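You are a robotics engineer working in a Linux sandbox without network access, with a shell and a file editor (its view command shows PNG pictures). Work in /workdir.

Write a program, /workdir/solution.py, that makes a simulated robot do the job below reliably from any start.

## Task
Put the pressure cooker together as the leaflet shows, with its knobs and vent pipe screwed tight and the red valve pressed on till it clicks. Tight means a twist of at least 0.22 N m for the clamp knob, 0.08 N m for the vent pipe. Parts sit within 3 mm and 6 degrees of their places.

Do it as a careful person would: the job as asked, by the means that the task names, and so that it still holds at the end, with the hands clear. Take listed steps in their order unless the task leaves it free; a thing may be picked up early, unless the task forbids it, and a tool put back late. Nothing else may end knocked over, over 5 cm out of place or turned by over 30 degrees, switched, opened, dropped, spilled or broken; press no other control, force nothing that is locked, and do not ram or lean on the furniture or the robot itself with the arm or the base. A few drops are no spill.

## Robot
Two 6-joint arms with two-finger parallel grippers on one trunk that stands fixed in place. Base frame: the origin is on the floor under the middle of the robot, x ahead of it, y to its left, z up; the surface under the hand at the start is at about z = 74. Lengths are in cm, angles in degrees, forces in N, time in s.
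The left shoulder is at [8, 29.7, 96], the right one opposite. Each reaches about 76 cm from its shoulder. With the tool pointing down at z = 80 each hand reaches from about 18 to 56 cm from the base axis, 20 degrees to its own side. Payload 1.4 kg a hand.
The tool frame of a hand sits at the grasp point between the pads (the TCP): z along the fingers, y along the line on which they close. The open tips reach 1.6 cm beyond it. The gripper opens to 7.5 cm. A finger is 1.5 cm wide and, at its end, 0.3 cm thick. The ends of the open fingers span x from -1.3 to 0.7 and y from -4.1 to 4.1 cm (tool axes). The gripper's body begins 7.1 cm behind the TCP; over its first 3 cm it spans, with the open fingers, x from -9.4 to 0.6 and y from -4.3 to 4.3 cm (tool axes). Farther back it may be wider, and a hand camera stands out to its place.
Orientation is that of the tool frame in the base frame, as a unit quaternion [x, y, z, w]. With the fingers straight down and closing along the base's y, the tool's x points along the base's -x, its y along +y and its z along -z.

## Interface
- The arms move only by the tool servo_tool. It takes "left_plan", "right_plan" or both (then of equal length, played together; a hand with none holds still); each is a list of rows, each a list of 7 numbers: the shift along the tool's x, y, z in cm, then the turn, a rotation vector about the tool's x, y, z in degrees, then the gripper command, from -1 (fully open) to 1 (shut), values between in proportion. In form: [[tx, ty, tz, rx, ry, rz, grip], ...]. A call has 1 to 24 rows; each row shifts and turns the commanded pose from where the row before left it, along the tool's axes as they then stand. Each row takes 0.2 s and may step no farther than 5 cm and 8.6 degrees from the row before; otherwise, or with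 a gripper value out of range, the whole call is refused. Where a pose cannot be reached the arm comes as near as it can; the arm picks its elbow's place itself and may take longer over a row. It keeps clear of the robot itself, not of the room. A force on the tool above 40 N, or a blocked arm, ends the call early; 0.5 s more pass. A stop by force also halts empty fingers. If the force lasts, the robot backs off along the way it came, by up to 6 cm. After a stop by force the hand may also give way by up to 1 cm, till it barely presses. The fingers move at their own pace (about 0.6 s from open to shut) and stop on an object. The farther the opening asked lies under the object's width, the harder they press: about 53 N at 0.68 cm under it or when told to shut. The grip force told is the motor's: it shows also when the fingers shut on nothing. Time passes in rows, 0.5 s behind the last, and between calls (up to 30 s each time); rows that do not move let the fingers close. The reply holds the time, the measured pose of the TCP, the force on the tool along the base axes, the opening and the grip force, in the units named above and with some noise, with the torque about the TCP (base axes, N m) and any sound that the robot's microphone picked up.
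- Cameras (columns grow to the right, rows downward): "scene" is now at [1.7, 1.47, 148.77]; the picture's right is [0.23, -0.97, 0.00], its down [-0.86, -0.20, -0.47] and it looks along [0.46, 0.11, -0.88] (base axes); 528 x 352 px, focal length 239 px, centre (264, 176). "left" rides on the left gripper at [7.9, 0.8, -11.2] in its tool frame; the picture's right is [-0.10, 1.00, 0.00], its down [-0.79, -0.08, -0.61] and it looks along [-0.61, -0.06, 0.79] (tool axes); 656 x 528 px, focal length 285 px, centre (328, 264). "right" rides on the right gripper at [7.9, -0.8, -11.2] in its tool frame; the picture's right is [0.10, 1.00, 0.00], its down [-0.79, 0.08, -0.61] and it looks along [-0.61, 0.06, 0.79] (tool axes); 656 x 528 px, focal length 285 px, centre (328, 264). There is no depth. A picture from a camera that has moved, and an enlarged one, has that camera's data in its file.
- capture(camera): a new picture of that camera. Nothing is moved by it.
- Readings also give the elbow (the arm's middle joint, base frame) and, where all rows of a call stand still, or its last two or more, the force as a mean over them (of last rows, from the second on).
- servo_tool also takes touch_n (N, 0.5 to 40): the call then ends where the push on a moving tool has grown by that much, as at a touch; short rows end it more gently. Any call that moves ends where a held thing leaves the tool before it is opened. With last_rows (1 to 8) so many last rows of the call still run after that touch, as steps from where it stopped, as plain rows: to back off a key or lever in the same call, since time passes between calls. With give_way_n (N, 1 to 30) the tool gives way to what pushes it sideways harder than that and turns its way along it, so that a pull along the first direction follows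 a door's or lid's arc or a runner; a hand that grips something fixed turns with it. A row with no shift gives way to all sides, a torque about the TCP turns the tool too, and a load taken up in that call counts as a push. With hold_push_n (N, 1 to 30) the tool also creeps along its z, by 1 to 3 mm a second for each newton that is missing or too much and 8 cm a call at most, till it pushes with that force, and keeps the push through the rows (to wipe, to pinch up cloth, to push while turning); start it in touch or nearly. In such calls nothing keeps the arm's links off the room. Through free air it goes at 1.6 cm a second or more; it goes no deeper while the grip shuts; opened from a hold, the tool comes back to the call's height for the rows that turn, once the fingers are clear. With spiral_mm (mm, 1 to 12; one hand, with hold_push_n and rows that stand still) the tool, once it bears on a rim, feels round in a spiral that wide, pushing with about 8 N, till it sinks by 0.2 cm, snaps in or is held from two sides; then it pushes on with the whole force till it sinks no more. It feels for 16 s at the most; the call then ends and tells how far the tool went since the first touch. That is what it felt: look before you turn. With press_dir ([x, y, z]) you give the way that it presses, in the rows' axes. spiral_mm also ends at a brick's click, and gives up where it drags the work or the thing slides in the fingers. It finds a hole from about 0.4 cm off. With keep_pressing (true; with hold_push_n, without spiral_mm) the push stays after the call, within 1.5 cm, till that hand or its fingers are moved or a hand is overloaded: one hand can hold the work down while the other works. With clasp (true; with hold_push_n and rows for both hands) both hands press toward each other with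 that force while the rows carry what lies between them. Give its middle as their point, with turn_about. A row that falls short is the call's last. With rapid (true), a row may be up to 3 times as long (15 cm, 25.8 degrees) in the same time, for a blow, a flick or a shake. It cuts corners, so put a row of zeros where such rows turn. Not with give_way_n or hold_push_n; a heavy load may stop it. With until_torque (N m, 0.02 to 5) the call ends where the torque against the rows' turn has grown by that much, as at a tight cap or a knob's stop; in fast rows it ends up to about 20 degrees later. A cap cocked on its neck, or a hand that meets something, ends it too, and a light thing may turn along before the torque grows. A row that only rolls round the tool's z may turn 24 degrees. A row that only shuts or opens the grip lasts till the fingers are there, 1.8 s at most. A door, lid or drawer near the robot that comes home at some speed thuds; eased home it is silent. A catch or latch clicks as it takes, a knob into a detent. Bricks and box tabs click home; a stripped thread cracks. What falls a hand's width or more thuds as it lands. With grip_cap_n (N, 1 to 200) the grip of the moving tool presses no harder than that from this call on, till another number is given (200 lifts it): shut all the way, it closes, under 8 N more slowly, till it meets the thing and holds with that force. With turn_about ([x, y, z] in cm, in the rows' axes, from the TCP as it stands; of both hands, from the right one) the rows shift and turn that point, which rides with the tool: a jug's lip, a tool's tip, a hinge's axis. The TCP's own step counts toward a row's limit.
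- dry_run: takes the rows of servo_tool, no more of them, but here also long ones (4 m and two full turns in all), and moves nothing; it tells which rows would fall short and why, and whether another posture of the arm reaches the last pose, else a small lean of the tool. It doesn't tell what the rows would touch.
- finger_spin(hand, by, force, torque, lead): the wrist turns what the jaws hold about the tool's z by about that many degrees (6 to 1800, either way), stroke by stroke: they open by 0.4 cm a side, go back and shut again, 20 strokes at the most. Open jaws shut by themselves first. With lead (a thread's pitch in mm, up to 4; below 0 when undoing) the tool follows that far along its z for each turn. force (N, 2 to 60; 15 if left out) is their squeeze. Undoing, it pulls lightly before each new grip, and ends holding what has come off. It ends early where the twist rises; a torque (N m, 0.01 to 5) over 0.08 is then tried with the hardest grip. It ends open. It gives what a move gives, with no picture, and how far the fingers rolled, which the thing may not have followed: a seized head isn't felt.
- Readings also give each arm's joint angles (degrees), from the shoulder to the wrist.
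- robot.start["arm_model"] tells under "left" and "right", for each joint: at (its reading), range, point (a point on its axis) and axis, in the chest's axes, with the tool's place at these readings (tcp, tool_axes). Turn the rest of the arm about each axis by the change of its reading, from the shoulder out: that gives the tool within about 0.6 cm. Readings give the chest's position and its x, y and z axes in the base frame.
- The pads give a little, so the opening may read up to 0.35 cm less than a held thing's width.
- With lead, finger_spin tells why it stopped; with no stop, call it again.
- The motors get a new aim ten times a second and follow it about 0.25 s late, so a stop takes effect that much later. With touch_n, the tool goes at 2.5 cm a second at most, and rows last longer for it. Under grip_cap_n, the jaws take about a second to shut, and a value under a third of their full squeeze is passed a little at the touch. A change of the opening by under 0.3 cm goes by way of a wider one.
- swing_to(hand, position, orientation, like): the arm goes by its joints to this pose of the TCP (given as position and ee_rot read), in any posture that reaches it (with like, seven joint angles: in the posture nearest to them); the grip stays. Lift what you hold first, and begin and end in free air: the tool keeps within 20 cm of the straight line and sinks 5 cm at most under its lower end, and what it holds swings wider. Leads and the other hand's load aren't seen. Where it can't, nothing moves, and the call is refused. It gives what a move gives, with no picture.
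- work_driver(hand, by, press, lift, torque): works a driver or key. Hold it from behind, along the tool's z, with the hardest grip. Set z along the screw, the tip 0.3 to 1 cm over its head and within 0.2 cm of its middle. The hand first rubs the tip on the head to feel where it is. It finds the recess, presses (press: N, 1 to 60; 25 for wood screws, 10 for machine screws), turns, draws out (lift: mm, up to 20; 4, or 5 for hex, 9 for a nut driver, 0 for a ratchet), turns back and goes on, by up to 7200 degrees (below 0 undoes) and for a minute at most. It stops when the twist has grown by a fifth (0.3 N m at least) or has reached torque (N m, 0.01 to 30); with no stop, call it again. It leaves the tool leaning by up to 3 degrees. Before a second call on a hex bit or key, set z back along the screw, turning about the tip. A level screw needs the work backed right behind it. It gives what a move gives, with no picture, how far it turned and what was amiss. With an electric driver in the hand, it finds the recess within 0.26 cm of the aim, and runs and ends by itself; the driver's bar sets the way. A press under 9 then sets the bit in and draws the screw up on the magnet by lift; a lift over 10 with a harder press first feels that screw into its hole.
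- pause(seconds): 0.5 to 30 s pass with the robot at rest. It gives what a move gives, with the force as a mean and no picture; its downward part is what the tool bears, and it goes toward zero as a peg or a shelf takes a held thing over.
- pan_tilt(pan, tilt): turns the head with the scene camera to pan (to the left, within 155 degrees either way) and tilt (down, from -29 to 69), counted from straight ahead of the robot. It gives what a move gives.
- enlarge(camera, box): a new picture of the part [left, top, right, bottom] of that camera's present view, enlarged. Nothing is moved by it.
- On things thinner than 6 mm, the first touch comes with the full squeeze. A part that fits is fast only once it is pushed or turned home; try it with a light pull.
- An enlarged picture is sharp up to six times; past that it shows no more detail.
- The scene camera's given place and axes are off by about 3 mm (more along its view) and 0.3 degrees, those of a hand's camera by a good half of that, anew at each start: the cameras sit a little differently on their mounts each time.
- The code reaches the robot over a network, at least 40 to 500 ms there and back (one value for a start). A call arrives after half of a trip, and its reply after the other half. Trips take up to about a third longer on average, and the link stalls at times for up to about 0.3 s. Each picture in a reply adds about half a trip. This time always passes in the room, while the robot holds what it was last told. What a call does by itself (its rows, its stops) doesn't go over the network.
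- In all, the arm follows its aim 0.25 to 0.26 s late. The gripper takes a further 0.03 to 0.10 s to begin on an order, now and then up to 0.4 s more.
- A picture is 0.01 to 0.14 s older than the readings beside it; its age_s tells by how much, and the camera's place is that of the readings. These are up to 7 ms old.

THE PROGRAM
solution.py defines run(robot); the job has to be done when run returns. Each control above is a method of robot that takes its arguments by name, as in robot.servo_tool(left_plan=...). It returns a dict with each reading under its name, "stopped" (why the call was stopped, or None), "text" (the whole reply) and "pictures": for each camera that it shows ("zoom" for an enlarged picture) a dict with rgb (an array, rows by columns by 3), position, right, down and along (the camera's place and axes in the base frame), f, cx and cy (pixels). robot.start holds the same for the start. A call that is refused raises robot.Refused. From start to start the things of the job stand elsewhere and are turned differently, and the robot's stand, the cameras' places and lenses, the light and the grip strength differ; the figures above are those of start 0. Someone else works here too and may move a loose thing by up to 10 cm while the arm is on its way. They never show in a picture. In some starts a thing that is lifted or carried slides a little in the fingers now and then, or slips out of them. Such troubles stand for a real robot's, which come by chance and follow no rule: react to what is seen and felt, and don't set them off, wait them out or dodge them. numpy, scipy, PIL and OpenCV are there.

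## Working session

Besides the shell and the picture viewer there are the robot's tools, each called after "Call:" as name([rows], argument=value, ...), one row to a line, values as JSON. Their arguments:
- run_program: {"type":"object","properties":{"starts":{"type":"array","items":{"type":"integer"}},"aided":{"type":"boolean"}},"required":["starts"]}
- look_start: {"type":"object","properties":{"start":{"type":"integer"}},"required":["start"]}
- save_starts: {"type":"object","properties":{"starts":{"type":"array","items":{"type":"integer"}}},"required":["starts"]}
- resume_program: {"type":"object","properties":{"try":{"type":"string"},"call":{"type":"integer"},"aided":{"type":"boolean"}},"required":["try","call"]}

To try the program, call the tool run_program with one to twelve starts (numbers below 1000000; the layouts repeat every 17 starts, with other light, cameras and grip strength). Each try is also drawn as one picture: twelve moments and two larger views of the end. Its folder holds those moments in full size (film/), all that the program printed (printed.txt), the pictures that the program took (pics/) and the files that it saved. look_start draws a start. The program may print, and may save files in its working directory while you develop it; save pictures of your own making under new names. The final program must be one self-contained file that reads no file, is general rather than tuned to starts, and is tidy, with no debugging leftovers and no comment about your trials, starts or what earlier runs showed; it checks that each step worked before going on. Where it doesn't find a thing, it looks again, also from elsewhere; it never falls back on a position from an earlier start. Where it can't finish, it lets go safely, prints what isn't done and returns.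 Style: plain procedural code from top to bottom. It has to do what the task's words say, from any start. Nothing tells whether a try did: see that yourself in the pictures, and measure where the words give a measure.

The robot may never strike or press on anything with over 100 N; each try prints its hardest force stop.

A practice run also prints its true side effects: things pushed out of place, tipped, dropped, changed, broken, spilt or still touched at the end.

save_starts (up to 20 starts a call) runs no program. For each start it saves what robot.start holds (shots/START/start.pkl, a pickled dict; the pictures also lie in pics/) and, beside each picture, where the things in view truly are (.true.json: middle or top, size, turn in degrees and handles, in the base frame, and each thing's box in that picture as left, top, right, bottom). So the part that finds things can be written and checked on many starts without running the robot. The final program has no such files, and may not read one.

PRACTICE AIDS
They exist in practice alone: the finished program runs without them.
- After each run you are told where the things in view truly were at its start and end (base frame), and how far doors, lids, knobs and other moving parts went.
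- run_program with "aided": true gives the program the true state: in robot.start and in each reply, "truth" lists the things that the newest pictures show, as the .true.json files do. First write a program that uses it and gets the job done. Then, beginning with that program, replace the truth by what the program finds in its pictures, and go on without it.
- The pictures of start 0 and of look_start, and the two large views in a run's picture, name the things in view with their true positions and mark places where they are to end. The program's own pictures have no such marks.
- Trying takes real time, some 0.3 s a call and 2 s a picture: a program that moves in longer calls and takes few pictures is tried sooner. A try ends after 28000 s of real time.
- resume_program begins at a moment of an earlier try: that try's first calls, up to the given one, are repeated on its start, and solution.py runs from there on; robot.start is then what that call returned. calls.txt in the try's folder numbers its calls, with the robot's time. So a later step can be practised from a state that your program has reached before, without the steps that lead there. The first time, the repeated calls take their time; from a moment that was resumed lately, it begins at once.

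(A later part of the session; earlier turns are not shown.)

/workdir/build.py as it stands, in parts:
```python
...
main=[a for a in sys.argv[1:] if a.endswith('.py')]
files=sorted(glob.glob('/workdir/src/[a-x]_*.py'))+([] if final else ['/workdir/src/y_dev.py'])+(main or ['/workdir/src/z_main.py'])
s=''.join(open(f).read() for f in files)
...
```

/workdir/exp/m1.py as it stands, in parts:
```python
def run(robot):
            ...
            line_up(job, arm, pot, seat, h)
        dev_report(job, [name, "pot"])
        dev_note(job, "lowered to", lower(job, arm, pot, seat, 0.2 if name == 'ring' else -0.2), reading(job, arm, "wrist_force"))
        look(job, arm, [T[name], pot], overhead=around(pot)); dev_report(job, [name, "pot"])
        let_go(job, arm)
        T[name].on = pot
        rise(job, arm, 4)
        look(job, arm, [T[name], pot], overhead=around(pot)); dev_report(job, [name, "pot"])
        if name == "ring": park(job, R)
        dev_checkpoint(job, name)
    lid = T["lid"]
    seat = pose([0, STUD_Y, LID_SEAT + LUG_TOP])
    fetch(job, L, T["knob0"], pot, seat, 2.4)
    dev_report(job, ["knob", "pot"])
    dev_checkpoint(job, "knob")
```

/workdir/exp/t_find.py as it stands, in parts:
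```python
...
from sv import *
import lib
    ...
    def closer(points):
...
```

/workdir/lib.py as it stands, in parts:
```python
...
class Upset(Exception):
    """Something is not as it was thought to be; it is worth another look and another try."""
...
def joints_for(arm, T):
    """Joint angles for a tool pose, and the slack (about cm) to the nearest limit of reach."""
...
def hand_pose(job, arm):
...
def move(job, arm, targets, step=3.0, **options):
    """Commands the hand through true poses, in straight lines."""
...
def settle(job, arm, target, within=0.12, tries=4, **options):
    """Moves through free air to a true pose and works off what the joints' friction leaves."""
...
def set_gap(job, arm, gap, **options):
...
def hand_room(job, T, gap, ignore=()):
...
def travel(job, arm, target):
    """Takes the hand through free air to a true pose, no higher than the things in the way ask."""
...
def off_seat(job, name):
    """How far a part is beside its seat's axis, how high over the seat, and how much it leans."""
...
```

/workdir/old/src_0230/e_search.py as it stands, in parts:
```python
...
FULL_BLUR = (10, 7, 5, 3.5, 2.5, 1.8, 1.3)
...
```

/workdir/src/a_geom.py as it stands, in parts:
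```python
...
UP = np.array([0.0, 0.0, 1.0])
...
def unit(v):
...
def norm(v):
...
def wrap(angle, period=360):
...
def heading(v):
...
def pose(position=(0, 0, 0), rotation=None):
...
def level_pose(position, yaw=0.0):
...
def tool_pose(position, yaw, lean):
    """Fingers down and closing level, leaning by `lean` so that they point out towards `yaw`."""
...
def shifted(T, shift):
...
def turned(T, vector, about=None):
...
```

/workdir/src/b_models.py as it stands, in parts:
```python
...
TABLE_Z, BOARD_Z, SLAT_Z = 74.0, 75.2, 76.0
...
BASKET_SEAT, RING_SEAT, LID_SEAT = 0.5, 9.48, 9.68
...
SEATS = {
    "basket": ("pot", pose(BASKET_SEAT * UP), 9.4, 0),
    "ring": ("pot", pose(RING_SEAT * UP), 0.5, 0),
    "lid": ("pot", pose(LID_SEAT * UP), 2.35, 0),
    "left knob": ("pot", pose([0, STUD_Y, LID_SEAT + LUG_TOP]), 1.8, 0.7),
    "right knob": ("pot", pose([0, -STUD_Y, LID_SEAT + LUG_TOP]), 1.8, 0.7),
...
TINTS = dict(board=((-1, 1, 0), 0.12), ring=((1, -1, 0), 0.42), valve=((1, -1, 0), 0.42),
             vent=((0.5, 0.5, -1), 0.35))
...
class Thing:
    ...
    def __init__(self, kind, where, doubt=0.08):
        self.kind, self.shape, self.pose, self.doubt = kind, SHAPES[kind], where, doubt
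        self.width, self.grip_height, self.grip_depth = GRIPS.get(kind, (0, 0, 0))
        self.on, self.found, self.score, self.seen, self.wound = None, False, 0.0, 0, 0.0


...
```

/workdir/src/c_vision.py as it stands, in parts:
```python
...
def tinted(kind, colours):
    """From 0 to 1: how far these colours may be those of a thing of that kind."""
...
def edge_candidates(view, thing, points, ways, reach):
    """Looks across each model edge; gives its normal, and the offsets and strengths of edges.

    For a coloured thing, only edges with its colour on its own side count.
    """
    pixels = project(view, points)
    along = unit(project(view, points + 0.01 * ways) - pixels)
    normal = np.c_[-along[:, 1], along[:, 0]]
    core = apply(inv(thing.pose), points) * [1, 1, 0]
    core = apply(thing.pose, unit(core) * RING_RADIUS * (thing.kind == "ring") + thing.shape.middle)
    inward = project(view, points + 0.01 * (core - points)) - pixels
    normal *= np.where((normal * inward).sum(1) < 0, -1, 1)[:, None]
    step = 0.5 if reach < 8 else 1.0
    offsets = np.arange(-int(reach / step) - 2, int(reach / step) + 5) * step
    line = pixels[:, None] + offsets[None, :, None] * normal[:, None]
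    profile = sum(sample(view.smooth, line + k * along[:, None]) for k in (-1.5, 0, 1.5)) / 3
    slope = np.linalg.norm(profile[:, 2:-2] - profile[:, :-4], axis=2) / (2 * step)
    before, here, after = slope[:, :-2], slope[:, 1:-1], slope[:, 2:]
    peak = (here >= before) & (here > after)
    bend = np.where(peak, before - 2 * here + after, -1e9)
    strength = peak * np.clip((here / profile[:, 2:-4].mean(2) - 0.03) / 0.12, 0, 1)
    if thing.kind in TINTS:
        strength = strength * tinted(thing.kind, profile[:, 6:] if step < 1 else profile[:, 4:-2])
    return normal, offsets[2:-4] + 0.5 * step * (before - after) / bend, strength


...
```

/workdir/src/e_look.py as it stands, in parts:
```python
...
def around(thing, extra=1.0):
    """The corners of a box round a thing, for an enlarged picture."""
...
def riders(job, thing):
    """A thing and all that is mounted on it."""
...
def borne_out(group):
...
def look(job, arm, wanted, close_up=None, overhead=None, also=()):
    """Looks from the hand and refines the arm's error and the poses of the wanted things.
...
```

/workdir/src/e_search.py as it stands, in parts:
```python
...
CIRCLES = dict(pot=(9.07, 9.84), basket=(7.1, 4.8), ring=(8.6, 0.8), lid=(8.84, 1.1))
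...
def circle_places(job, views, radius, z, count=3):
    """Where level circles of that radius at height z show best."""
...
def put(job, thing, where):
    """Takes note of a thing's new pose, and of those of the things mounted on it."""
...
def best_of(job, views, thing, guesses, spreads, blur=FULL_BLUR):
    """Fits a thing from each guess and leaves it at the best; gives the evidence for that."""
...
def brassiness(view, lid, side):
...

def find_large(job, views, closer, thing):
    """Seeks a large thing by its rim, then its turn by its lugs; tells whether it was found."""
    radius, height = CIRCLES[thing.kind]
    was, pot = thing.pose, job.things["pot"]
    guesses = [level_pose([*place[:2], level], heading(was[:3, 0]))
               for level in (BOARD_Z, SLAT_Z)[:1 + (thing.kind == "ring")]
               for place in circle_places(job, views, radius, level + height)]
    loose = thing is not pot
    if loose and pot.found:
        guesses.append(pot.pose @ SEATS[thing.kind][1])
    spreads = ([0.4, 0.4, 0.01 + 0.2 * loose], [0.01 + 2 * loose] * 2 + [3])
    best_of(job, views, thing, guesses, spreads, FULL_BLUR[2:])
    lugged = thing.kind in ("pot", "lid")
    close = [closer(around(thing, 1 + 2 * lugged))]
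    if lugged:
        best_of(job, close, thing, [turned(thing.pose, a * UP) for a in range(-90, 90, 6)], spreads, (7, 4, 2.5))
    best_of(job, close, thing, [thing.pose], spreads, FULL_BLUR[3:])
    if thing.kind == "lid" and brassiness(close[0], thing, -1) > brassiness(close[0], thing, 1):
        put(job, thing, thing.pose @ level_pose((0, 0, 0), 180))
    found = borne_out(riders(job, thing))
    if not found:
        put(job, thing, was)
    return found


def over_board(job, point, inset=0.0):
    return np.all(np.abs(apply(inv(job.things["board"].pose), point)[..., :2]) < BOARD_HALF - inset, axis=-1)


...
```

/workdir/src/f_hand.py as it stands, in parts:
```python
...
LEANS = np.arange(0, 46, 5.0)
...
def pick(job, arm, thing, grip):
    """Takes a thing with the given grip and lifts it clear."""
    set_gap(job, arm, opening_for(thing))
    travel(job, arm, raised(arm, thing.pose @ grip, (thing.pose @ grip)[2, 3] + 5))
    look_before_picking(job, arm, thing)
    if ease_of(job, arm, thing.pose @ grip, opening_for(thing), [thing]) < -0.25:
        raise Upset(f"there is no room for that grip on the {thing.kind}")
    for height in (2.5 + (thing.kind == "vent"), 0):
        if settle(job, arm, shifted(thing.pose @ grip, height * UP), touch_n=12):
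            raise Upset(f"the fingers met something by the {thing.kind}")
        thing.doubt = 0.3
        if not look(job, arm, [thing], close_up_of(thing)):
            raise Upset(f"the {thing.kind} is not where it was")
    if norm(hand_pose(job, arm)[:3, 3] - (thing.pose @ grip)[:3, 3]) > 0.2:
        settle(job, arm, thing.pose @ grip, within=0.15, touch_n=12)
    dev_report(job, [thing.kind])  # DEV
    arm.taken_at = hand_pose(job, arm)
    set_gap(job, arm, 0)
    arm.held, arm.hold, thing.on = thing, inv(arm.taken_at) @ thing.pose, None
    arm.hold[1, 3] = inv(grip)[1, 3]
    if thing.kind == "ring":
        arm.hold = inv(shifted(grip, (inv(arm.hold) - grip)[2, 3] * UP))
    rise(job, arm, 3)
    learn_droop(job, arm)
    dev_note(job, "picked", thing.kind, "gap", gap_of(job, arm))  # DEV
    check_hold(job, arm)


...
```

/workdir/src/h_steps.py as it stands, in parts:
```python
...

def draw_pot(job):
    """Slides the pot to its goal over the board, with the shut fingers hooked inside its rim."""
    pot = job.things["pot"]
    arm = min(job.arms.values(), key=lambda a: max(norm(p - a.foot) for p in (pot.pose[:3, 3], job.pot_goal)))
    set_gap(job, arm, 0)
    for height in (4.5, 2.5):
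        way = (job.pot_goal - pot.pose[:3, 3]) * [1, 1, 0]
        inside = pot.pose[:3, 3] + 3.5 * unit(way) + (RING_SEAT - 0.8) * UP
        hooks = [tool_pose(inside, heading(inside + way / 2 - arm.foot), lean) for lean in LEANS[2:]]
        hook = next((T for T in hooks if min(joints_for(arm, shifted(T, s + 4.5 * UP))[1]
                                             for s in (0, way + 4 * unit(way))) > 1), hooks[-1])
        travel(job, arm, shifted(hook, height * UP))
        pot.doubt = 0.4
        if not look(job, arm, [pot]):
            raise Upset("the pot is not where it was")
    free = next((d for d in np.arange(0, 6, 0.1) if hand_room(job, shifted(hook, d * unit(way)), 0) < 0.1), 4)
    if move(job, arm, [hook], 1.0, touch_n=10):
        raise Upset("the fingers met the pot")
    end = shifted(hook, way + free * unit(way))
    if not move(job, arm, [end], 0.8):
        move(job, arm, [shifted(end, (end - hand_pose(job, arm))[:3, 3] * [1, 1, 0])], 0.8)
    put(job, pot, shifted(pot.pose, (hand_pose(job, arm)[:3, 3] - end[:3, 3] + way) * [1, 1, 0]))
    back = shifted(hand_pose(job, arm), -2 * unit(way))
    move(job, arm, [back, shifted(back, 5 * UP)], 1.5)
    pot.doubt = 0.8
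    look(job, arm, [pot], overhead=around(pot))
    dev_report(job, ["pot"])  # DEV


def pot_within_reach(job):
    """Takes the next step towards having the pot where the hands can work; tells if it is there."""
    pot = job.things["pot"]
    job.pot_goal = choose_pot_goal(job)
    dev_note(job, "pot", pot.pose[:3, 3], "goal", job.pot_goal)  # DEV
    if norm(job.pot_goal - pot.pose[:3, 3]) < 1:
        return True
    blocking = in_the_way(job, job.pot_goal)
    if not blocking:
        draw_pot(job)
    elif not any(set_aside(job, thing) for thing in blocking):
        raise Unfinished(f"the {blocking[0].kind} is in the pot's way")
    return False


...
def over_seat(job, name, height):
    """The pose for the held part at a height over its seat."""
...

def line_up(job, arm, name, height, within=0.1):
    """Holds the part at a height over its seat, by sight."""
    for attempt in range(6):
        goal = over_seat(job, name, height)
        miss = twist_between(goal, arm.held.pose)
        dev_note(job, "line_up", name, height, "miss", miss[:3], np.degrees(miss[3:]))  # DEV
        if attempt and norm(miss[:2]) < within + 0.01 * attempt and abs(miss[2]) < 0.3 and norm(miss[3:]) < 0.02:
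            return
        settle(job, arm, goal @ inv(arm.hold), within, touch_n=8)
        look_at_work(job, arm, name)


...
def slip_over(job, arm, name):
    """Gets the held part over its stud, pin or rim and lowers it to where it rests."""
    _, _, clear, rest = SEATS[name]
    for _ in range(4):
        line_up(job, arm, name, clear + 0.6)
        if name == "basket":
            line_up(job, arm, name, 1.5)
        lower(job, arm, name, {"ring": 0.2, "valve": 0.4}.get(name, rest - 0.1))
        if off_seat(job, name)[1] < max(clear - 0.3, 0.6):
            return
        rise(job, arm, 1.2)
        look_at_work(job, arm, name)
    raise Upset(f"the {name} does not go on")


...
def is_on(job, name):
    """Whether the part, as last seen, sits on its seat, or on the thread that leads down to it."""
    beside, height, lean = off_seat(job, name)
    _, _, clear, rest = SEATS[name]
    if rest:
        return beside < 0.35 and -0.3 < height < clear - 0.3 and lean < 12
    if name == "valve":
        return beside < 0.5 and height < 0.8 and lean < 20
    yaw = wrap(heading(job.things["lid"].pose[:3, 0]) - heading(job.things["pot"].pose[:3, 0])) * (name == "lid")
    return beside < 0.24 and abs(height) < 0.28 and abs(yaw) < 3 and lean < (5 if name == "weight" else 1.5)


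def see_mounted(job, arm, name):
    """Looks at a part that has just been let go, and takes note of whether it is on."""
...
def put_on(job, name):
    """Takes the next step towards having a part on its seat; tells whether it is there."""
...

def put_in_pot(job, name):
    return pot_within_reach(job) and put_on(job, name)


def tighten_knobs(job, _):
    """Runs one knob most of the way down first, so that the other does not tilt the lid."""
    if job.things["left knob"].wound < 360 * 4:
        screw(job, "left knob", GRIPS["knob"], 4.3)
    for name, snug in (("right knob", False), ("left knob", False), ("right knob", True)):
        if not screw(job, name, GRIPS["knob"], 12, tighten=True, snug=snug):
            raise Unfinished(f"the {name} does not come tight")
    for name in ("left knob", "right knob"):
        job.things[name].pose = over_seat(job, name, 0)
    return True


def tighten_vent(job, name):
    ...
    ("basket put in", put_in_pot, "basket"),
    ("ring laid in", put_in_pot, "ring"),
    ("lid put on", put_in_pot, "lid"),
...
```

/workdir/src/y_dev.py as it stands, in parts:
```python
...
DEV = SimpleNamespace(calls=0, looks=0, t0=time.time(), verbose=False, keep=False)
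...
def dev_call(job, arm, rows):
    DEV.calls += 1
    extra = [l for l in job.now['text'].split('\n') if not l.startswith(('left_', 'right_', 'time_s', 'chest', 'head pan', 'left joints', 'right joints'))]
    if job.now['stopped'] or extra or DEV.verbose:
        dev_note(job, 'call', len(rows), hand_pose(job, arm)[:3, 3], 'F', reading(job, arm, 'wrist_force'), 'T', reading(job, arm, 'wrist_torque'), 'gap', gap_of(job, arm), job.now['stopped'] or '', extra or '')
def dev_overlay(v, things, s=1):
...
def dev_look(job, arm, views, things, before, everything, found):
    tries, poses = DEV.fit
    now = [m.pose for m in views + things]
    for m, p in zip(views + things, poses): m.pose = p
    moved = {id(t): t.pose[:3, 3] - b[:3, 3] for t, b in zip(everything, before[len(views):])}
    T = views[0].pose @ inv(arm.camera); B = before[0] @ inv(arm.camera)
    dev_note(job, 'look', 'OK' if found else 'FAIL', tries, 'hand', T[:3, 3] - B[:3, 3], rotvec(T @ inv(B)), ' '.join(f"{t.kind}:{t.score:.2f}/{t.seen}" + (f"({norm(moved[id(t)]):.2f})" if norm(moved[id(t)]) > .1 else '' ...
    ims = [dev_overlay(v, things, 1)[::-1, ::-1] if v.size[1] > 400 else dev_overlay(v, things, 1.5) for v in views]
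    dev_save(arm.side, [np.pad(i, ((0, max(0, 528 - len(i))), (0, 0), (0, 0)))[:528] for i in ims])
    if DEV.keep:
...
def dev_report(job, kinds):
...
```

```bash
cd /workdir; python3 mont.py /tmp/m.png 1 1 runs/026_start4/looks/0118_right.jpg runs/026_start4/looks/0123_right.jpg; sed -n 120,150p runs/026_start4/printed.txt | cut -c1-200; grep -n "^11[89]\|^12[0-3]" runs/026_start4/calls.txt | cut -c1-200
```

```text
[182 254s] call 2 [54.07  0.32 86.66] F [-1.1  0.1 -0.9] T [-0.03 -0.05  0.  ] gap 0.69 stopped in row 2 (right hand): the force on the tool changed by as much as was asked; the commanded pose now lie
[182 254s] lowered ring [0.18 0.91 0.19] [-1.1  0.1 -0.9]
[185 255s] look OK 2 hand [ 0.12 -0.02 -0.13] [-0.02  0.34  0.11] board:0.84/96 pot:0.76/653 basket:0.81/186 ring:0.80/592(0.14) lid:0.70/147
Trying again: the ring does not go on.
[186 257s] travel [55.92  3.02 88.71] via 91 lack 0.0
[188 262s] call 7 [55.85  2.96 86.56] F [-0.7  0.2  1.1] T [-0.03 -0.02 -0.02] gap 0.69 stopped in row 7 (right hand): the force on the tool changed by as much as was asked; the commanded pose now lie
[190 264s] travel [ 12.   -54.99 101.  ] via 0 lack 0.0
[195 271s] SURVEY board:49.1,2.7,75.2 pot:48.2,6.5,75.3y-2 ring:48.1,6.3,85.3 lid:55.5,33.0,75.4y0 left knob:32.8,37.2,75.2 right knob:35.3,42.9,75.2 vent pipe:30.6,29.9,74.0 valve:29.7,0.7,74.0 weigh
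[195 271s] === CHECKPOINT 195
[195 271s] pot [48.22  6.49 75.29] goal [48.22  6.49 75.29]
[195 271s] plan ring left 0.13 0.35 lean 0.0 yaw -111 to -77 best there 0.35
[195 271s] plan ring right 0.18 0.26 lean 45.0 yaw 69 to 43 best there 0.26
[196 274s] travel [40.48  9.35 91.93] via 0 lack 0.0
[198 280s] look OK 2 hand [ 0.08 -0.04  0.2 ] [ 0.14 -0.14 -0.16] board:0.87/132 pot:0.78/298(0.11) basket:0.81/208(0.11) ring:0.85/382(0.58) valve:0.83/10 weight:0.85/70
[201 283s] look OK 2 hand [ 0.   -0.01 -0.05] [ 0.12 -0.19  0.03] board:0.87/105 pot:0.74/249 basket:0.81/215 ring:0.83/387 weight:0.85/78
[203 285s] look OK 2 hand [0.06 0.08 0.04] [-0.01 -0.04  0.09] board:0.87/82 pot:0.71/198 basket:0.80/208 ring:0.83/288 weight:0.84/86
[204 287s]   TRUTH ring [48.7, 7.0, 85.1] yaw -120.0 tilt 0 | mine [48.22  6.58 85.12] -118.0 1.3
[206 289s] picked ring gap 1.03
[207 289s] look OK 3 hand [-0.    0.2  -0.37] [-0.13  0.06  0.51] board:0.84/83 pot:0.56/241 basket:0.59/222 ring:0.81/243(0.42) valve:0.81/7 weight:0.75/81
[207 289s] hold [-8.16 -0.98  1.64] lean 3.4
[207 289s] travel [40.51  4.83 88.75] via 100 lack 0.0
[210 293s] look FAIL 12 hand [ 0.33 -0.06 -0.41] [0.37 1.2  0.1 ] board:0.46/70 pot:0.37/292(0.56) basket:0.37/236(0.56) ring:0.82/313(0.83) valve:0.78/37
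[212 293s] look FAIL 12 hand [0.16 0.03 0.11] [-0.03 -0.21 -0.32] board:0.53/88 pot:0.23/359(0.52) basket:0.43/224(0.52) ring:0.83/318(0.23) valve:0.80/36
Trying again: the ring or the pot is not where it should be.
[213 303s] travel [40.55  9.56 88.75] via 0 lack 0.0
[217 308s] travel [ 12.    55.01 101.  ] via 0 lack 0.0
[223 314s] travel [ 42.  22. 102.] via 0 lack 0.0
[225 322s] look OK 2 hand [-0.15 -0.18 -0.1 ] [-0.24 -0.04 -0.04] board:0.84/190 basket:0.76/112 lid:0.72/230 valve:0.82/40
[227 322s] travel [ 40.  42. 102.] via 0 lack 0.0
[229 325s] look OK 2 hand [0.07 0.06 0.21] [-0.72  0.2  -0.34] board:0.84/104 basket:0.73/14 lid:0.73/250 knob:0.84/15
[231 325s] travel [ 50.  14. 102.] via 0 lack 0.0
118:118 170.9 s enlarge
119:119 173.3 s servo_tool
120:120 174.3 s servo_tool
121:121 175.5 s servo_tool
122:122 175.7 s capture
123:123 175.8 s enlarge
```

View /tmp/m.png

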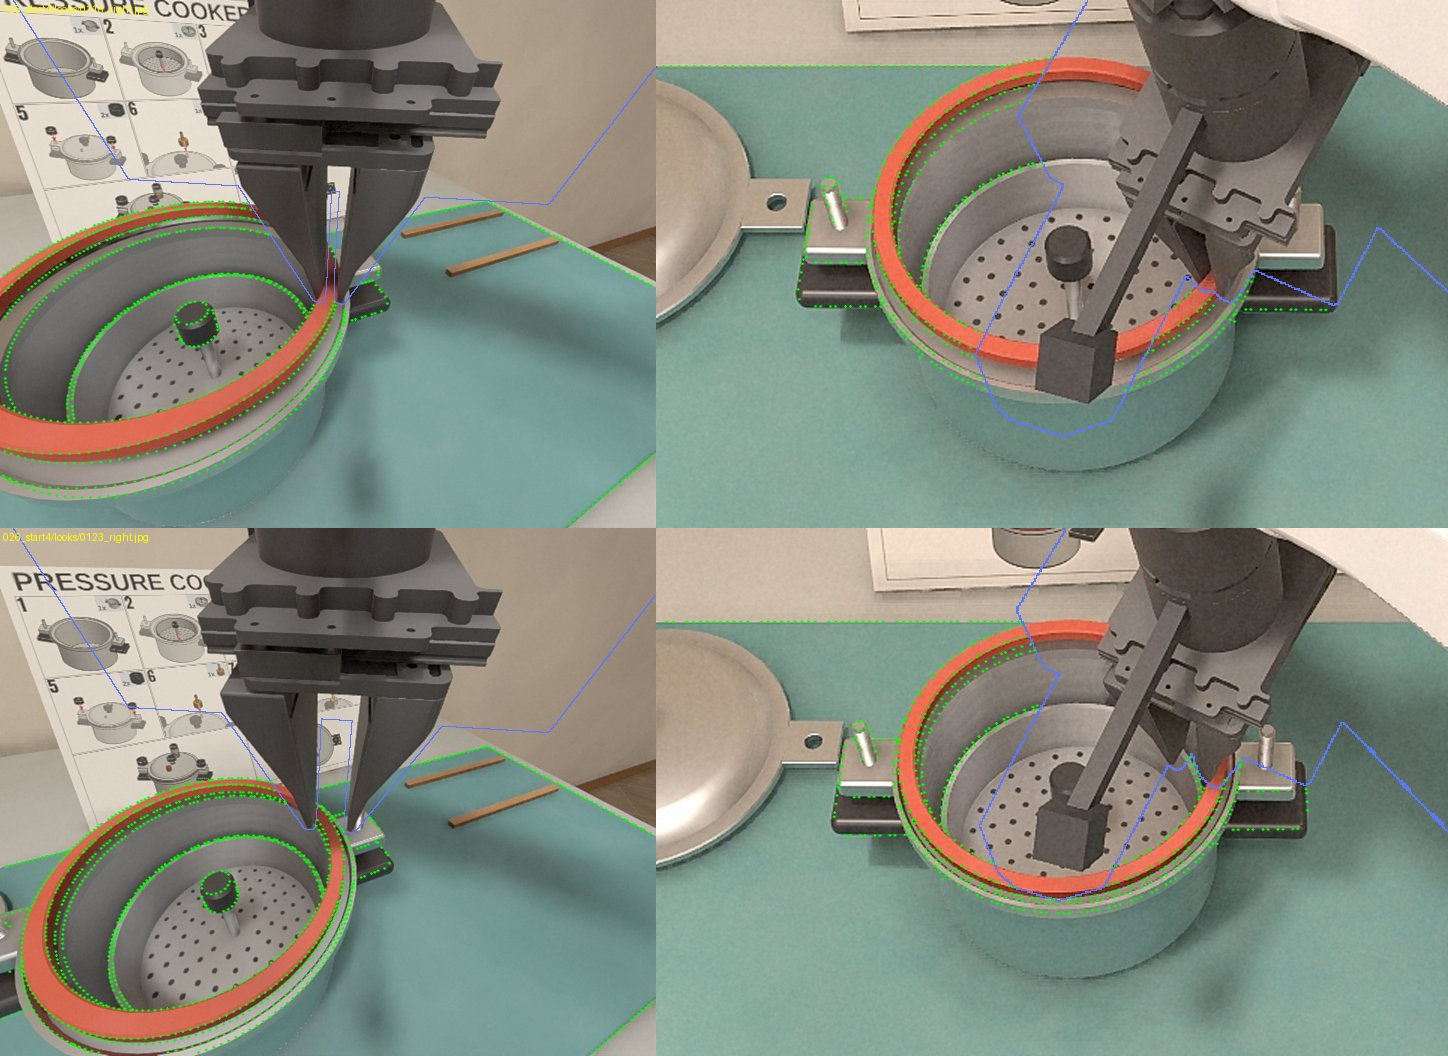

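```bash
cd /workdir; python3 - <<'E'
def sub(p,a,b,n=1):
    s=open(p).read(); assert s.count(a)>=1,(p,a); open(p,'w').write(s.replace(a,b) if n==0 else s.replace(a,b,n))
sub('src/c_vision.py','''    if thing.kind in TINTS:
        strength = strength * tinted(thing.kind, profile[:, 6:] if step < 1 else profile[:, 4:-2])
''','''    inner, outer = profile[:, 6:] if step < 1 else profile[:, 4:-2], profile[:, :-6]
    if thing.kind in TINTS:
        strength = strength * tinted(thing.kind, inner)
    elif thing.kind in ("pot", "lid", "basket"):
        strength = strength * (1 - np.maximum(tinted("ring", inner), tinted("ring", outer)))
''')
sub('src/c_vision.py',"For a coloured thing, only edges with its colour on its own side count.","For a coloured thing only edges with its colour on its own side count, and for a steel one none\n    that border on the red ring.")
sub('src/b_models.py',"self.on, self.found, self.score, self.seen, self.wound = None, False, 0.0, 0, 0.0","self.on, self.found, self.lifted, self.wound = None, False, False, 0.0\n        self.score, self.seen = 0.0, 0")
s=open('src/e_search.py').read()
old=s[s.index('def find_large'):s.index('def over_board')]
new='''def find_large(job, views, closer, thing):
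    """Seeks a large thing by its rim, then its turn by its lugs; tells whether it was found."""
    radius, height = CIRCLES[thing.kind]
    was, loose, lugged = thing.pose, thing.kind != "pot", thing.kind in ("pot", "lid")
    spreads = ([0.4, 0.4, 0.01 + 0.2 * loose], [0.01 + 2 * loose] * 2 + [3])
    levels = [(BOARD_Z, SLAT_Z)[:1 + (thing.kind == "ring")]]
    if thing.lifted:
        levels.append([BOARD_Z + SEATS[thing.kind][1][2, 3]])
    for group in levels:
        guesses = [level_pose([*place[:2], level], heading(was[:3, 0]))
                   for level in group for place in circle_places(job, views, radius, level + height)]
        best_of(job, views, thing, guesses, spreads, FULL_BLUR[2:])
        close = [closer(around(thing, 1 + 2 * lugged))]
        if lugged:
            best_of(job, close, thing, [turned(thing.pose, a * UP) for a in range(-90, 90, 6)], spreads, (7, 4, 2.5))
        best_of(job, close, thing, [thing.pose], spreads, FULL_BLUR[3:])
        if thing.kind == "lid" and brassiness(close[0], thing, -1) > brassiness(close[0], thing, 1):
            put(job, thing, thing.pose @ level_pose((0, 0, 0), 180))
        if borne_out(riders(job, thing)):
            return True
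    put(job, thing, was)
    return False


'''
open('src/e_search.py','w').write(s.replace(old,new))
sub('src/f_hand.py',"    arm.held, arm.hold, thing.on = thing, inv(arm.taken_at) @ thing.pose, None\n","    arm.held, arm.hold = thing, inv(arm.taken_at) @ thing.pose\n    thing.on, thing.lifted = None, True\n")
s=open('src/h_steps.py').read()
old=s[s.index('def draw_pot'):s.index('def pot_within_reach')]
new='''def push_from_inside(job, way, depth):
    """Hooks the shut fingers inside the pot's rim and pushes what they meet along `way`.

    Gives the arm, and how far the fingers got beyond the first touch.
    """
    pot, forward = job.things["pot"], unit(way)
    arm = min(job.arms.values(), key=lambda a: max(norm(pot.pose[:3, 3] + s - a.foot) for s in (0, way)))
    set_gap(job, arm, 0)
    for height in (depth + 2.1, depth + 0.1):
        inside = pot.pose[:3, 3] + 4 * forward + (RING_SEAT + 1.6 - depth) * UP
        hooks = [tool_pose(inside, heading(inside + way / 2 - arm.foot), lean) for lean in LEANS[2:]]
        hook = next((T for T in hooks if min(joints_for(arm, shifted(T, s + 4.5 * UP))[1]
                                             for s in (0, way + 4 * forward)) > 1), hooks[-1])
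        travel(job, arm, shifted(hook, height * UP))
        pot.doubt = 0.4
        if not look(job, arm, [pot]):
            raise Upset("the pot is not where it was")
    free = next((d for d in np.arange(0, 6, 0.05) if hand_room(job, shifted(hook, d * forward), 0) < 0.05), 3.5)
    if settle(job, arm, hook, 0.3, touch_n=10):
        raise Upset("the fingers met the pot")
    end = shifted(hook, way + free * forward)
    if not move(job, arm, [end], 0.8):
        move(job, arm, [shifted(end, (end - hand_pose(job, arm))[:3, 3] * [1, 1, 0])], 0.8)
    gone = (hand_pose(job, arm)[:3, 3] - end[:3, 3] + way) * [1, 1, 0]
    back = shifted(hand_pose(job, arm), -2 * forward)
    move(job, arm, [back, shifted(back, 5 * UP)], 1.5)
    return arm, gone


def draw_pot(job):
    """Slides the pot over the board to its goal."""
    pot = job.things["pot"]
    arm, gone = push_from_inside(job, (job.pot_goal - pot.pose[:3, 3]) * [1, 1, 0], 2.4)
    put(job, pot, shifted(pot.pose, gone))
    pot.doubt = 0.8
    look(job, arm, [pot], overhead=around(pot))
    dev_report(job, ["pot"])  # DEV


'''
s=s.replace(old,new)
s=s.replace('''        line_up(job, arm, name, clear + 0.6)
''','''        line_up(job, arm, name, clear + 0.6, 0.22 if name == "basket" else 0.1)
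''')
s=s.replace('''            line_up(job, arm, name, 1.5)
''','''            line_up(job, arm, name, 1.5, 0.1)
''').replace("def line_up(job, arm, name, height, within=0.1):","def line_up(job, arm, name, height, within):")
s=s.replace('''    yaw = wrap(heading(job.things["lid"]''','''    if name == "ring":
        return beside < 0.21 and height < 0.15 + 0.05 * job.shifts.count(name) and lean < 1.5
    yaw = wrap(heading(job.things["lid"]''')
s=s.replace('''def put_in_pot(job, name):
    return pot_within_reach(job) and put_on(job, name)
''','''def put_in_pot(job, name):
    return pot_within_reach(job) and put_on(job, name)


def lay_ring(job, name):
    """Lays the ring in; where it has come to lie on the lip, nudges it off that into its groove."""
    ring, pot = job.things[name], job.things["pot"]
    beside, height, _ = off_seat(job, name)
    if ring.on or beside > 2 or abs(height) > 1.5:
        return put_in_pot(job, name)
    job.shifts.append(name)
    way = unit((pot.pose - ring.pose)[:3, 3] * [1, 1, 0]) * (beside + 0.1)
    arm, _ = push_from_inside(job, way, 0.5)
    ring.pose = over_seat(job, name, 0)
    return see_mounted(job, arm, name)
''').replace('("ring laid in", put_in_pot, "ring")','("ring laid in", lay_ring, "ring")')
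open('src/h_steps.py','w').write(s)
sub('src/y_dev.py',"for t in things if t.seen))\n","for t in things if t.seen), 'pot', *[(round(float(t.pose[0, 3]), 2), round(float(t.pose[1, 3]), 2), round(heading(t.pose[:3, 0]), 1)) for t in things if t.kind == 'pot'])\n")
sub('src/y_dev.py',"job.now['stopped'] or '', extra or '')","(job.now['stopped'] or '')[:75], [e[:90] for e in extra if not e.startswith('stopped')] or '')")
E
python3 build.py --lib; python3 build.py; python3 exp/t_find.py 0; timeout 300 python3 exp/t_plan.py 4 | head -5
```

```text
2088 lines
2088 lines
0 13 board:49.3,3.0/0y0 pot:51.6,5.0/0y-0 basket:40.6,-17.0/0y-0 ring:57.2,-29.1/0y-0 lid:63.6,37.8/0y-51 left knob:40.1,34.1/1y0 right knob:34.3,27.1/1y0 vent pipe:31.3,34.5/1y-0 valve:44.4,38.2/0y0 weight:MISSING
LAYOUT 4
   drawn [51.5  5.1 75.2] -> [47.1  6.1 75.2]
   plan basket right 0.91 0.86 lean 30.0 yaw 22 to 45 best there 0.87
   plan ring right 1.0 0.29 lean 15.0 yaw 0 to -15 best there 0.33
   plan lid left 0.93 0.97 lean 15.0 yaw -30 to -30 best there 0.97
```

Call:
run_program(starts=[4,0,6], aided=true)

```text
start 4: the program ran to its end; ended at 1502 s after 1009 calls; force stops 0; side effects: none; picture: runs/027_start4/film.png
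truly, at the start (base frame, cm): pressure cooker pot middle [51.5, 5.1, 81.5], turned -90.0 degrees; steamer basket middle [40.5, -16.9, 79.1], turned -90.0 degrees; sealing ring middle [57.0, -28.9, 76.4], turned -90.0 degrees; pressure cooker lid middle [56.0, 33.6, 77.9], turned -90.0 degrees; pressure weight middle [30.7, 20.6, 75.4], turned -55.0 degrees; clamp knob middle [35.8, 43.3, 76.5], turned -54.0 degrees; clamp knob middle [33.3, 37.7, 76.5], turned -52.0 degrees; vent pipe middle [31.0, 30.3, 76.0], turned -118.0 degrees; safety valve middle [30.1, 1.2, 75.0], turned -110.0 degrees; draining board middle [49.5, 3.1, 75.0], turned -90.0 degrees
truly, at the end (base frame, cm): pressure cooker pot middle [49.8, 8.8, 81.5], turned -104.0 degrees; pressure cooker lid middle [49.8, 8.8, 87.6], turned -105.0 degrees; pressure weight middle [54.0, 7.7, 91.1], turned -65.0 degrees; clamp knob middle [47.2, -1.3, 87.3], turned 113.0 degrees; clamp knob middle [52.4, 18.9, 87.3], turned -163.0 degrees; vent pipe middle [54.0, 7.7, 89.3], turned -132.0 degrees; safety valve middle [45.5, 10.0, 88.2], turned -73.0 degrees; serving tray middle [-1.4, 85.6, 75.0], turned 0.0 degrees
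ight:0.83/333 pot
[974 1464s]   TRUTH weight [37.3, 22.8, 76.6] yaw -58.0 tilt 0 | mine [36.25 22.21 76.59] -90.0 0.2
[976 1467s] picked weight gap 2.69
[978 1467s] look OK 2 hand [ 0.02 -0.01  0.02] [ 0.04 -0.06  0.07] board:0.79/163 weight:0.84/242 pot
[978 1467s] hold [-0.54  0.17  2.43] lean 29.2
[978 1467s] travel [52.99  7.53 95.31] via 91 lack 0.0
[982 1471s] look OK 2 hand [0.37 0.26 0.01] [-0.02 -0.2   0.24] board:0.84/178 pot:0.81/177(0.48) lid:0.75/701(0.48) knob:0.85/42(0.47) knob:0.85/130(0.49) vent:0.81/221(0.48) valve:0.80/45(0.48) weight:0.85/227(0.45) pot (49.25, 8.4, -14.1)
[982 1471s] line_up weight 2.22 miss [0.45 0.61 1.46] [-0.77 -0.39 -0.  ]
[988 1476s] look OK 2 hand [ 0.08 -0.14  0.15] [-0.07 -0.18 -0.03] board:0.81/160 pot:0.82/191 lid:0.75/772 knob:0.82/78 knob:0.85/139 vent:0.82/200 valve:0.82/46 weight:0.85/220(0.23) pot (49.25, 8.4, -14.1)
[988 1476s] line_up weight 2.22 miss [ 0.1  -0.14  0.05] [-0.16  0.16  0.  ]
[994 1481s] look OK 2 hand [-0.07 -0.05 -0.23] [ 0.14  0.29 -0.11] board:0.81/155 pot:0.82/190 lid:0.75/781 knob:0.83/81 knob:0.85/142 vent:0.83/186 valve:0.81/60 weight:0.84/233(0.25) pot (49.26, 8.4, -14.2)
[994 1481s] line_up weight 2.22 miss [-0.03 -0.01 -0.32] [0.06 0.17 0.  ]
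[1000 1486s] look OK 2 hand [ 0.06  0.06 -0.  ] [-0.06 -0.04  0.14] board:0.81/159 pot:0.81/190 lid:0.75/774 knob:0.82/78 knob:0.85/140 vent:0.82/201 valve:0.80/50 weight:0.84/226 pot (49.25, 8.39, -14.2)
[1000 1486s] line_up weight 2.22 miss [0.03 0.01 0.01] [0.01 0.03 0.  ]
[1001 1490s] lowered weight [ 0.02 -0.03  0.22] [ 2.  -0.8  1.5]
[1006 1493s] look OK 2 hand [0.06 0.13 0.03] [0.01 0.05 0.12] board:0.82/183 pot:0.81/185 lid:0.75/820 knob:0.86/49 knob:0.84/132 vent:0.74/95 valve:0.79/46 weight:0.80/353 pot (49.26, 8.39, -14.2)
[1006 1493s] mounted weight True [ 0.01 -0.05  0.49] True
[1006 1493s]   TRUTH pot [49.8, 8.8, 81.5] yaw -104.0 tilt 0 | mine [49.27  8.36 81.61] -104.2 0.3
[1006 1493s]   TRUTH weight [54.0, 7.7, 91.1] yaw -65.0 tilt 0 | mine [53.55  7.23 91.11] -96.7 0.1
[1006 1493s] DONE weight put on
The cooker is assembled.
[1006 1493s] travel [ 12.    55.01 101.  ] via 0 lack 0.0
FINAL [('pot', [49.8, 8.8, 81.5], -104.0, 0), ('ring', [49.9, 8.9, 85.1], -135.0, 0), ('lid', [49.8, 8.8, 87.6], -105.0, 0), ('weight', [54.0, 7.7, 91.1], -65.0, 0), ('knob', [47.2, -1.3, 87.3], 113.0, 0), ('knob', [52.4, 18.9, 87.3], -163.0, 0), ('pipe', [54.0, 7.7, 89.3], -132.0, 0), ('valve', [45.5, 10.0, 88.2], -73.0, 0)] real 3171 cpu 285

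start 0: the program ran to its end; ended at 1377 s after 853 calls; force stops 0; side effects: none; picture: runs/027_start0/film.png
truly, at the start (base frame, cm): pressure cooker pot middle [51.5, 5.1, 81.5], turned -90.0 degrees; steamer basket middle [40.5, -16.9, 79.1], turned -90.0 degrees; sealing ring middle [57.0, -28.9, 76.4], turned -90.0 degrees; pressure cooker lid middle [63.6, 38.0, 77.9], turned -141.0 degrees; pressure weight middle [43.5, 49.9, 75.4], turned 179.0 degrees; clamp knob middle [40.0, 34.2, 76.5], turned 130.0 degrees; clamp knob middle [34.2, 27.3, 76.5], turned -5.0 degrees; vent pipe middle [31.2, 34.6, 76.0], turned -17.0 degrees; safety valve middle [44.4, 38.3, 76.1], turned 61.0 degrees; draining board middle [49.5, 3.1, 75.0], turned -90.0 degrees
truly, at the end (base frame, cm): pressure cooker pot middle [48.4, 7.3, 81.5], turned -108.0 degrees; sealing ring middle [48.4, 7.2, 85.1], turned -124.0 degrees; pressure cooker lid middle [48.4, 7.2, 87.6], turned -108.0 degrees; pressure weight middle [52.6, 5.8, 91.1], turned -10.0 degrees; clamp knob middle [45.2, -2.6, 87.3], turned -42.0 degrees; clamp knob middle [51.6, 17.2, 87.3], turned -163.0 degrees; vent pipe middle [52.6, 5.8, 89.3], turned -51.0 degrees; safety valve middle [44.2, 8.6, 88.0], turned 41.0 degrees; serving tray middle [-1.4, 85.6, 75.0], turned 0.0 degrees
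0.95 0.78 lean 30.0 yaw 8 to -25 best there 0.78
[822 1336s] travel [36.73 21.74 82.99] via 0 lack 0.0
[825 1339s] look OK 3 hand [-0.12 -0.05  0.03] [-0.27  0.07  0.47] board:0.81/133 pot:0.54/108(0.22) lid:0.70/95(0.22) valve:0.66/26(0.21) weight:0.72/392(0.37) pot (48.44, 7.4, -17.6)
[829 1344s] look OK 2 hand [0.1  0.19 0.01] [ 0.02  0.15 -0.05] board:0.83/124 pot:0.65/44 weight:0.82/368(0.21) pot (48.44, 7.4, -17.6)
[832 1347s] look OK 2 hand [-0.03  0.09  0.04] [0.01 0.05 0.04] board:0.86/115 pot:0.64/26 weight:0.84/363 pot (48.44, 7.4, -17.6)
[832 1347s]   TRUTH weight [36.9, 22.0, 76.6] yaw 26.0 tilt 0 | mine [37.07 22.02 76.66] -262.5 0.5
[834 1351s] picked weight gap 2.72
[836 1351s] look OK 2 hand [ 0.04  0.1  -0.02] [-0.15  0.03 -0.15] board:0.86/125 pot:0.73/53 weight:0.85/268(0.11) pot (48.44, 7.4, -17.6)
[836 1351s] hold [ 0.54 -0.02  2.5 ] lean 29.6
[836 1351s] travel [52.22  5.94 95.37] via 94 lack 0.0
[840 1355s] look OK 2 hand [0.   0.06 0.07] [ 0.17 -0.09  0.05] board:0.84/204 pot:0.82/175(0.21) lid:0.77/731(0.21) knob:0.85/40(0.23) knob:0.85/135(0.19) vent:0.83/229(0.20) valve:0.80/44(0.19) weight:0.85/231(0.11) pot (48.47, 7.2, -17.9)
[840 1355s] line_up weight 2.22 miss [0.07 0.31 1.33] [-0.08 -2.11 -0.02]
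[844 1359s] look OK 2 hand [-0.02 -0.02  0.01] [ 0.07 -0.06 -0.05] board:0.81/207 pot:0.81/187 lid:0.78/779 knob:0.84/65 knob:0.85/138 vent:0.82/195 valve:0.80/47 weight:0.85/233 pot (48.48, 7.19, -17.9)
[844 1359s] line_up weight 2.22 miss [0.04 0.07 0.09] [ 0.38 -0.02 -0.  ]
[845 1364s] lowered weight [0.11 0.1  0.66] [ 0.1  0.  -0.2]
[850 1366s] look OK 2 hand [-0.07 -0.09  0.08] [ 0.11  0.04 -0.03] board:0.84/220 pot:0.83/184 lid:0.77/836 knob:0.84/26 knob:0.85/132 vent:0.78/97 valve:0.78/44 weight:0.81/355 pot (48.48, 7.19, -17.8)
[850 1366s] mounted weight True [ 0.03 -0.02  0.08] True
[850 1366s]   TRUTH pot [48.4, 7.3, 81.5] yaw -108.0 tilt 0 | mine [48.48  7.17 81.59] -107.8 0.2
[850 1366s]   TRUTH weight [52.6, 5.8, 91.1] yaw -10.0 tilt 0 | mine [52.68  5.68 91.11] 64.6 0.4
[850 1366s] DONE weight put on
The cooker is assembled.
[850 1366s] travel [ 12.    54.99 100.99] via 0 lack 0.0
FINAL [('pot', [48.4, 7.3, 81.5], -108.0, 0), ('ring', [48.4, 7.2, 85.1], -124.0, 0), ('lid', [48.4, 7.2, 87.6], -108.0, 0), ('weight', [52.6, 5.8, 91.1], -10.0, 0), ('knob', [45.2, -2.6, 87.3], -42.0, 0), ('knob', [51.6, 17.2, 87.3], -163.0, 0), ('pipe', [52.6, 5.8, 89.3], -51.0, 0), ('valve', [44.2, 8.6, 88.0], 41.0, 3)] real 2593 cpu 236

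start 6: the program ran to its end; ended at 1518 s after 1055 calls; force stops 0; side effects: none; picture: runs/027_start6/film.png
truly, at the start (base frame, cm): pressure cooker pot middle [48.0, 8.6, 81.5], turned -90.0 degrees; steamer basket middle [37.0, -13.4, 79.1], turned -90.0 degrees; sealing ring middle [53.5, -25.4, 76.4], turned -90.0 degrees; pressure cooker lid middle [52.5, 37.1, 77.9], turned -90.0 degrees; pressure weight middle [27.5, 15.1, 75.4], turned 175.0 degrees; clamp knob middle [31.3, 45.5, 76.5], turned 147.0 degrees; clamp knob middle [27.6, 34.7, 75.6], turned 125.0 degrees; vent pipe middle [27.4, 26.1, 76.0], turned -28.0 degrees; safety valve middle [33.1, 32.4, 76.1], turned 123.0 degrees; draining board middle [46.0, 6.6, 75.0], turned -90.0 degrees
truly, at the end (base frame, cm): pressure cooker pot middle [48.6, 9.4, 81.5], turned -106.0 degrees; sealing ring middle [48.6, 9.4, 85.1], turned -129.0 degrees; pressure cooker lid middle [48.7, 9.5, 87.6], turned -107.0 degrees; pressure weight middle [52.8, 8.2, 91.1], turned 69.0 degrees; clamp knob middle [45.6, -0.6, 87.3], turned -76.0 degrees; clamp knob middle [51.5, 19.4, 87.3], turned -151.0 degrees; vent pipe middle [52.9, 8.2, 89.3], turned -5.0 degrees; safety valve middle [44.4, 10.8, 88.1], turned 100.0 degrees
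3(0.13) lid:0.72/15(0.13) knob:0.81/13(0.21) weight:0.81/337(0.20) pot (48.66, 10.09, -16.7)
[1022 1481s] look OK 2 hand [-0.06 -0.01  0.  ] [-0.02  0.01 -0.17] board:0.80/114 weight:0.80/336 pot
[1025 1484s] look OK 2 hand [-0. -0.  0.] [-0.03  0.02 -0.05] board:0.79/103 weight:0.81/335 pot
[1026 1486s]   TRUTH weight [33.1, -9.2, 76.6] yaw 40.0 tilt 0 | mine [33.1  -8.63 76.55] -225.5 0.6
[1028 1488s] picked weight gap 2.72
[1030 1488s] look OK 2 hand [ 0.01  0.01 -0.05] [0.15 0.18 0.24] board:0.82/107 weight:0.82/229 pot
[1030 1488s] hold [-0.08 -0.5   2.19] lean 24.9
[1030 1488s] travel [52.56  9.16 95.05] via 97 lack 0.0
[1034 1492s] look OK 2 hand [0.11 0.27 0.03] [-0.16  0.19  0.19] board:0.81/142 pot:0.81/189(0.12) lid:0.76/765(0.12) knob:0.82/64(0.16) knob:0.83/129(0.17) vent:0.81/227(0.20) valve:0.81/53 weight:0.83/220(0.29) pot (48.7, 10.21, -16.1)
[1034 1492s] line_up weight 2.22 miss [0.27 0.26 0.81] [-0.65  0.26  0.  ]
[1039 1496s] look OK 2 hand [-0.03 -0.07  0.06] [-0.14  0.02 -0.18] board:0.83/134 pot:0.80/196 lid:0.76/789 knob:0.80/75 knob:0.82/134 vent:0.82/197 valve:0.80/68 weight:0.84/216(0.10) pot (48.71, 10.22, -16.0)
[1039 1496s] line_up weight 2.22 miss [ 0.03 -0.16  0.07] [-0.58  0.08 -0.  ]
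[1045 1501s] look OK 2 hand [0.05 0.06 0.03] [ 0.   -0.03  0.05] board:0.83/133 pot:0.80/195 lid:0.76/788 knob:0.81/74 knob:0.83/135 vent:0.82/194 valve:0.80/71 weight:0.83/216 pot (48.71, 10.21, -16.1)
[1045 1501s] line_up weight 2.22 miss [ 0.04 -0.03 -0.04] [-0.21  0.42  0.  ]
[1046 1504s] lowered weight [ 0.07 -0.08  0.13] [ 1.5 -1.3  2.7]
[1051 1507s] look OK 2 hand [0.03 0.02 0.09] [-0.19  0.03  0.09] board:0.82/144 pot:0.81/187 lid:0.76/843 knob:0.84/57 knob:0.82/130 vent:0.77/95 valve:0.83/45 weight:0.79/358 pot (48.71, 10.22, -16.1)
[1051 1507s] mounted weight True [ 0.05 -0.03  0.74] True
[1051 1507s]   TRUTH pot [48.6, 9.4, 81.5] yaw -106.0 tilt 0 | mine [48.69 10.18 81.54] -106.1 0.5
[1051 1507s]   TRUTH weight [52.8, 8.2, 91.1] yaw 69.0 tilt 0 | mine [52.96  8.94 91.1 ] -196.0 0.2
[1051 1507s] DONE weight put on
The cooker is assembled.
[1053 1512s] travel [ 12.01  54.99 101.01] via 0 lack 0.0
FINAL [('pot', [48.6, 9.4, 81.5], -106.0, 0), ('ring', [48.6, 9.4, 85.1], -129.0, 0), ('lid', [48.7, 9.5, 87.6], -107.0, 0), ('weight', [52.8, 8.2, 91.1], 69.0, 0), ('knob', [45.6, -0.6, 87.3], -76.0, 0), ('knob', [51.5, 19.4, 87.3], -151.0, 0), ('pipe', [52.9, 8.2, 89.3], -5.0, 0), ('valve', [44.4, 10.8, 88.1], 100.0, 0)] real 3009 cpu 286
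```

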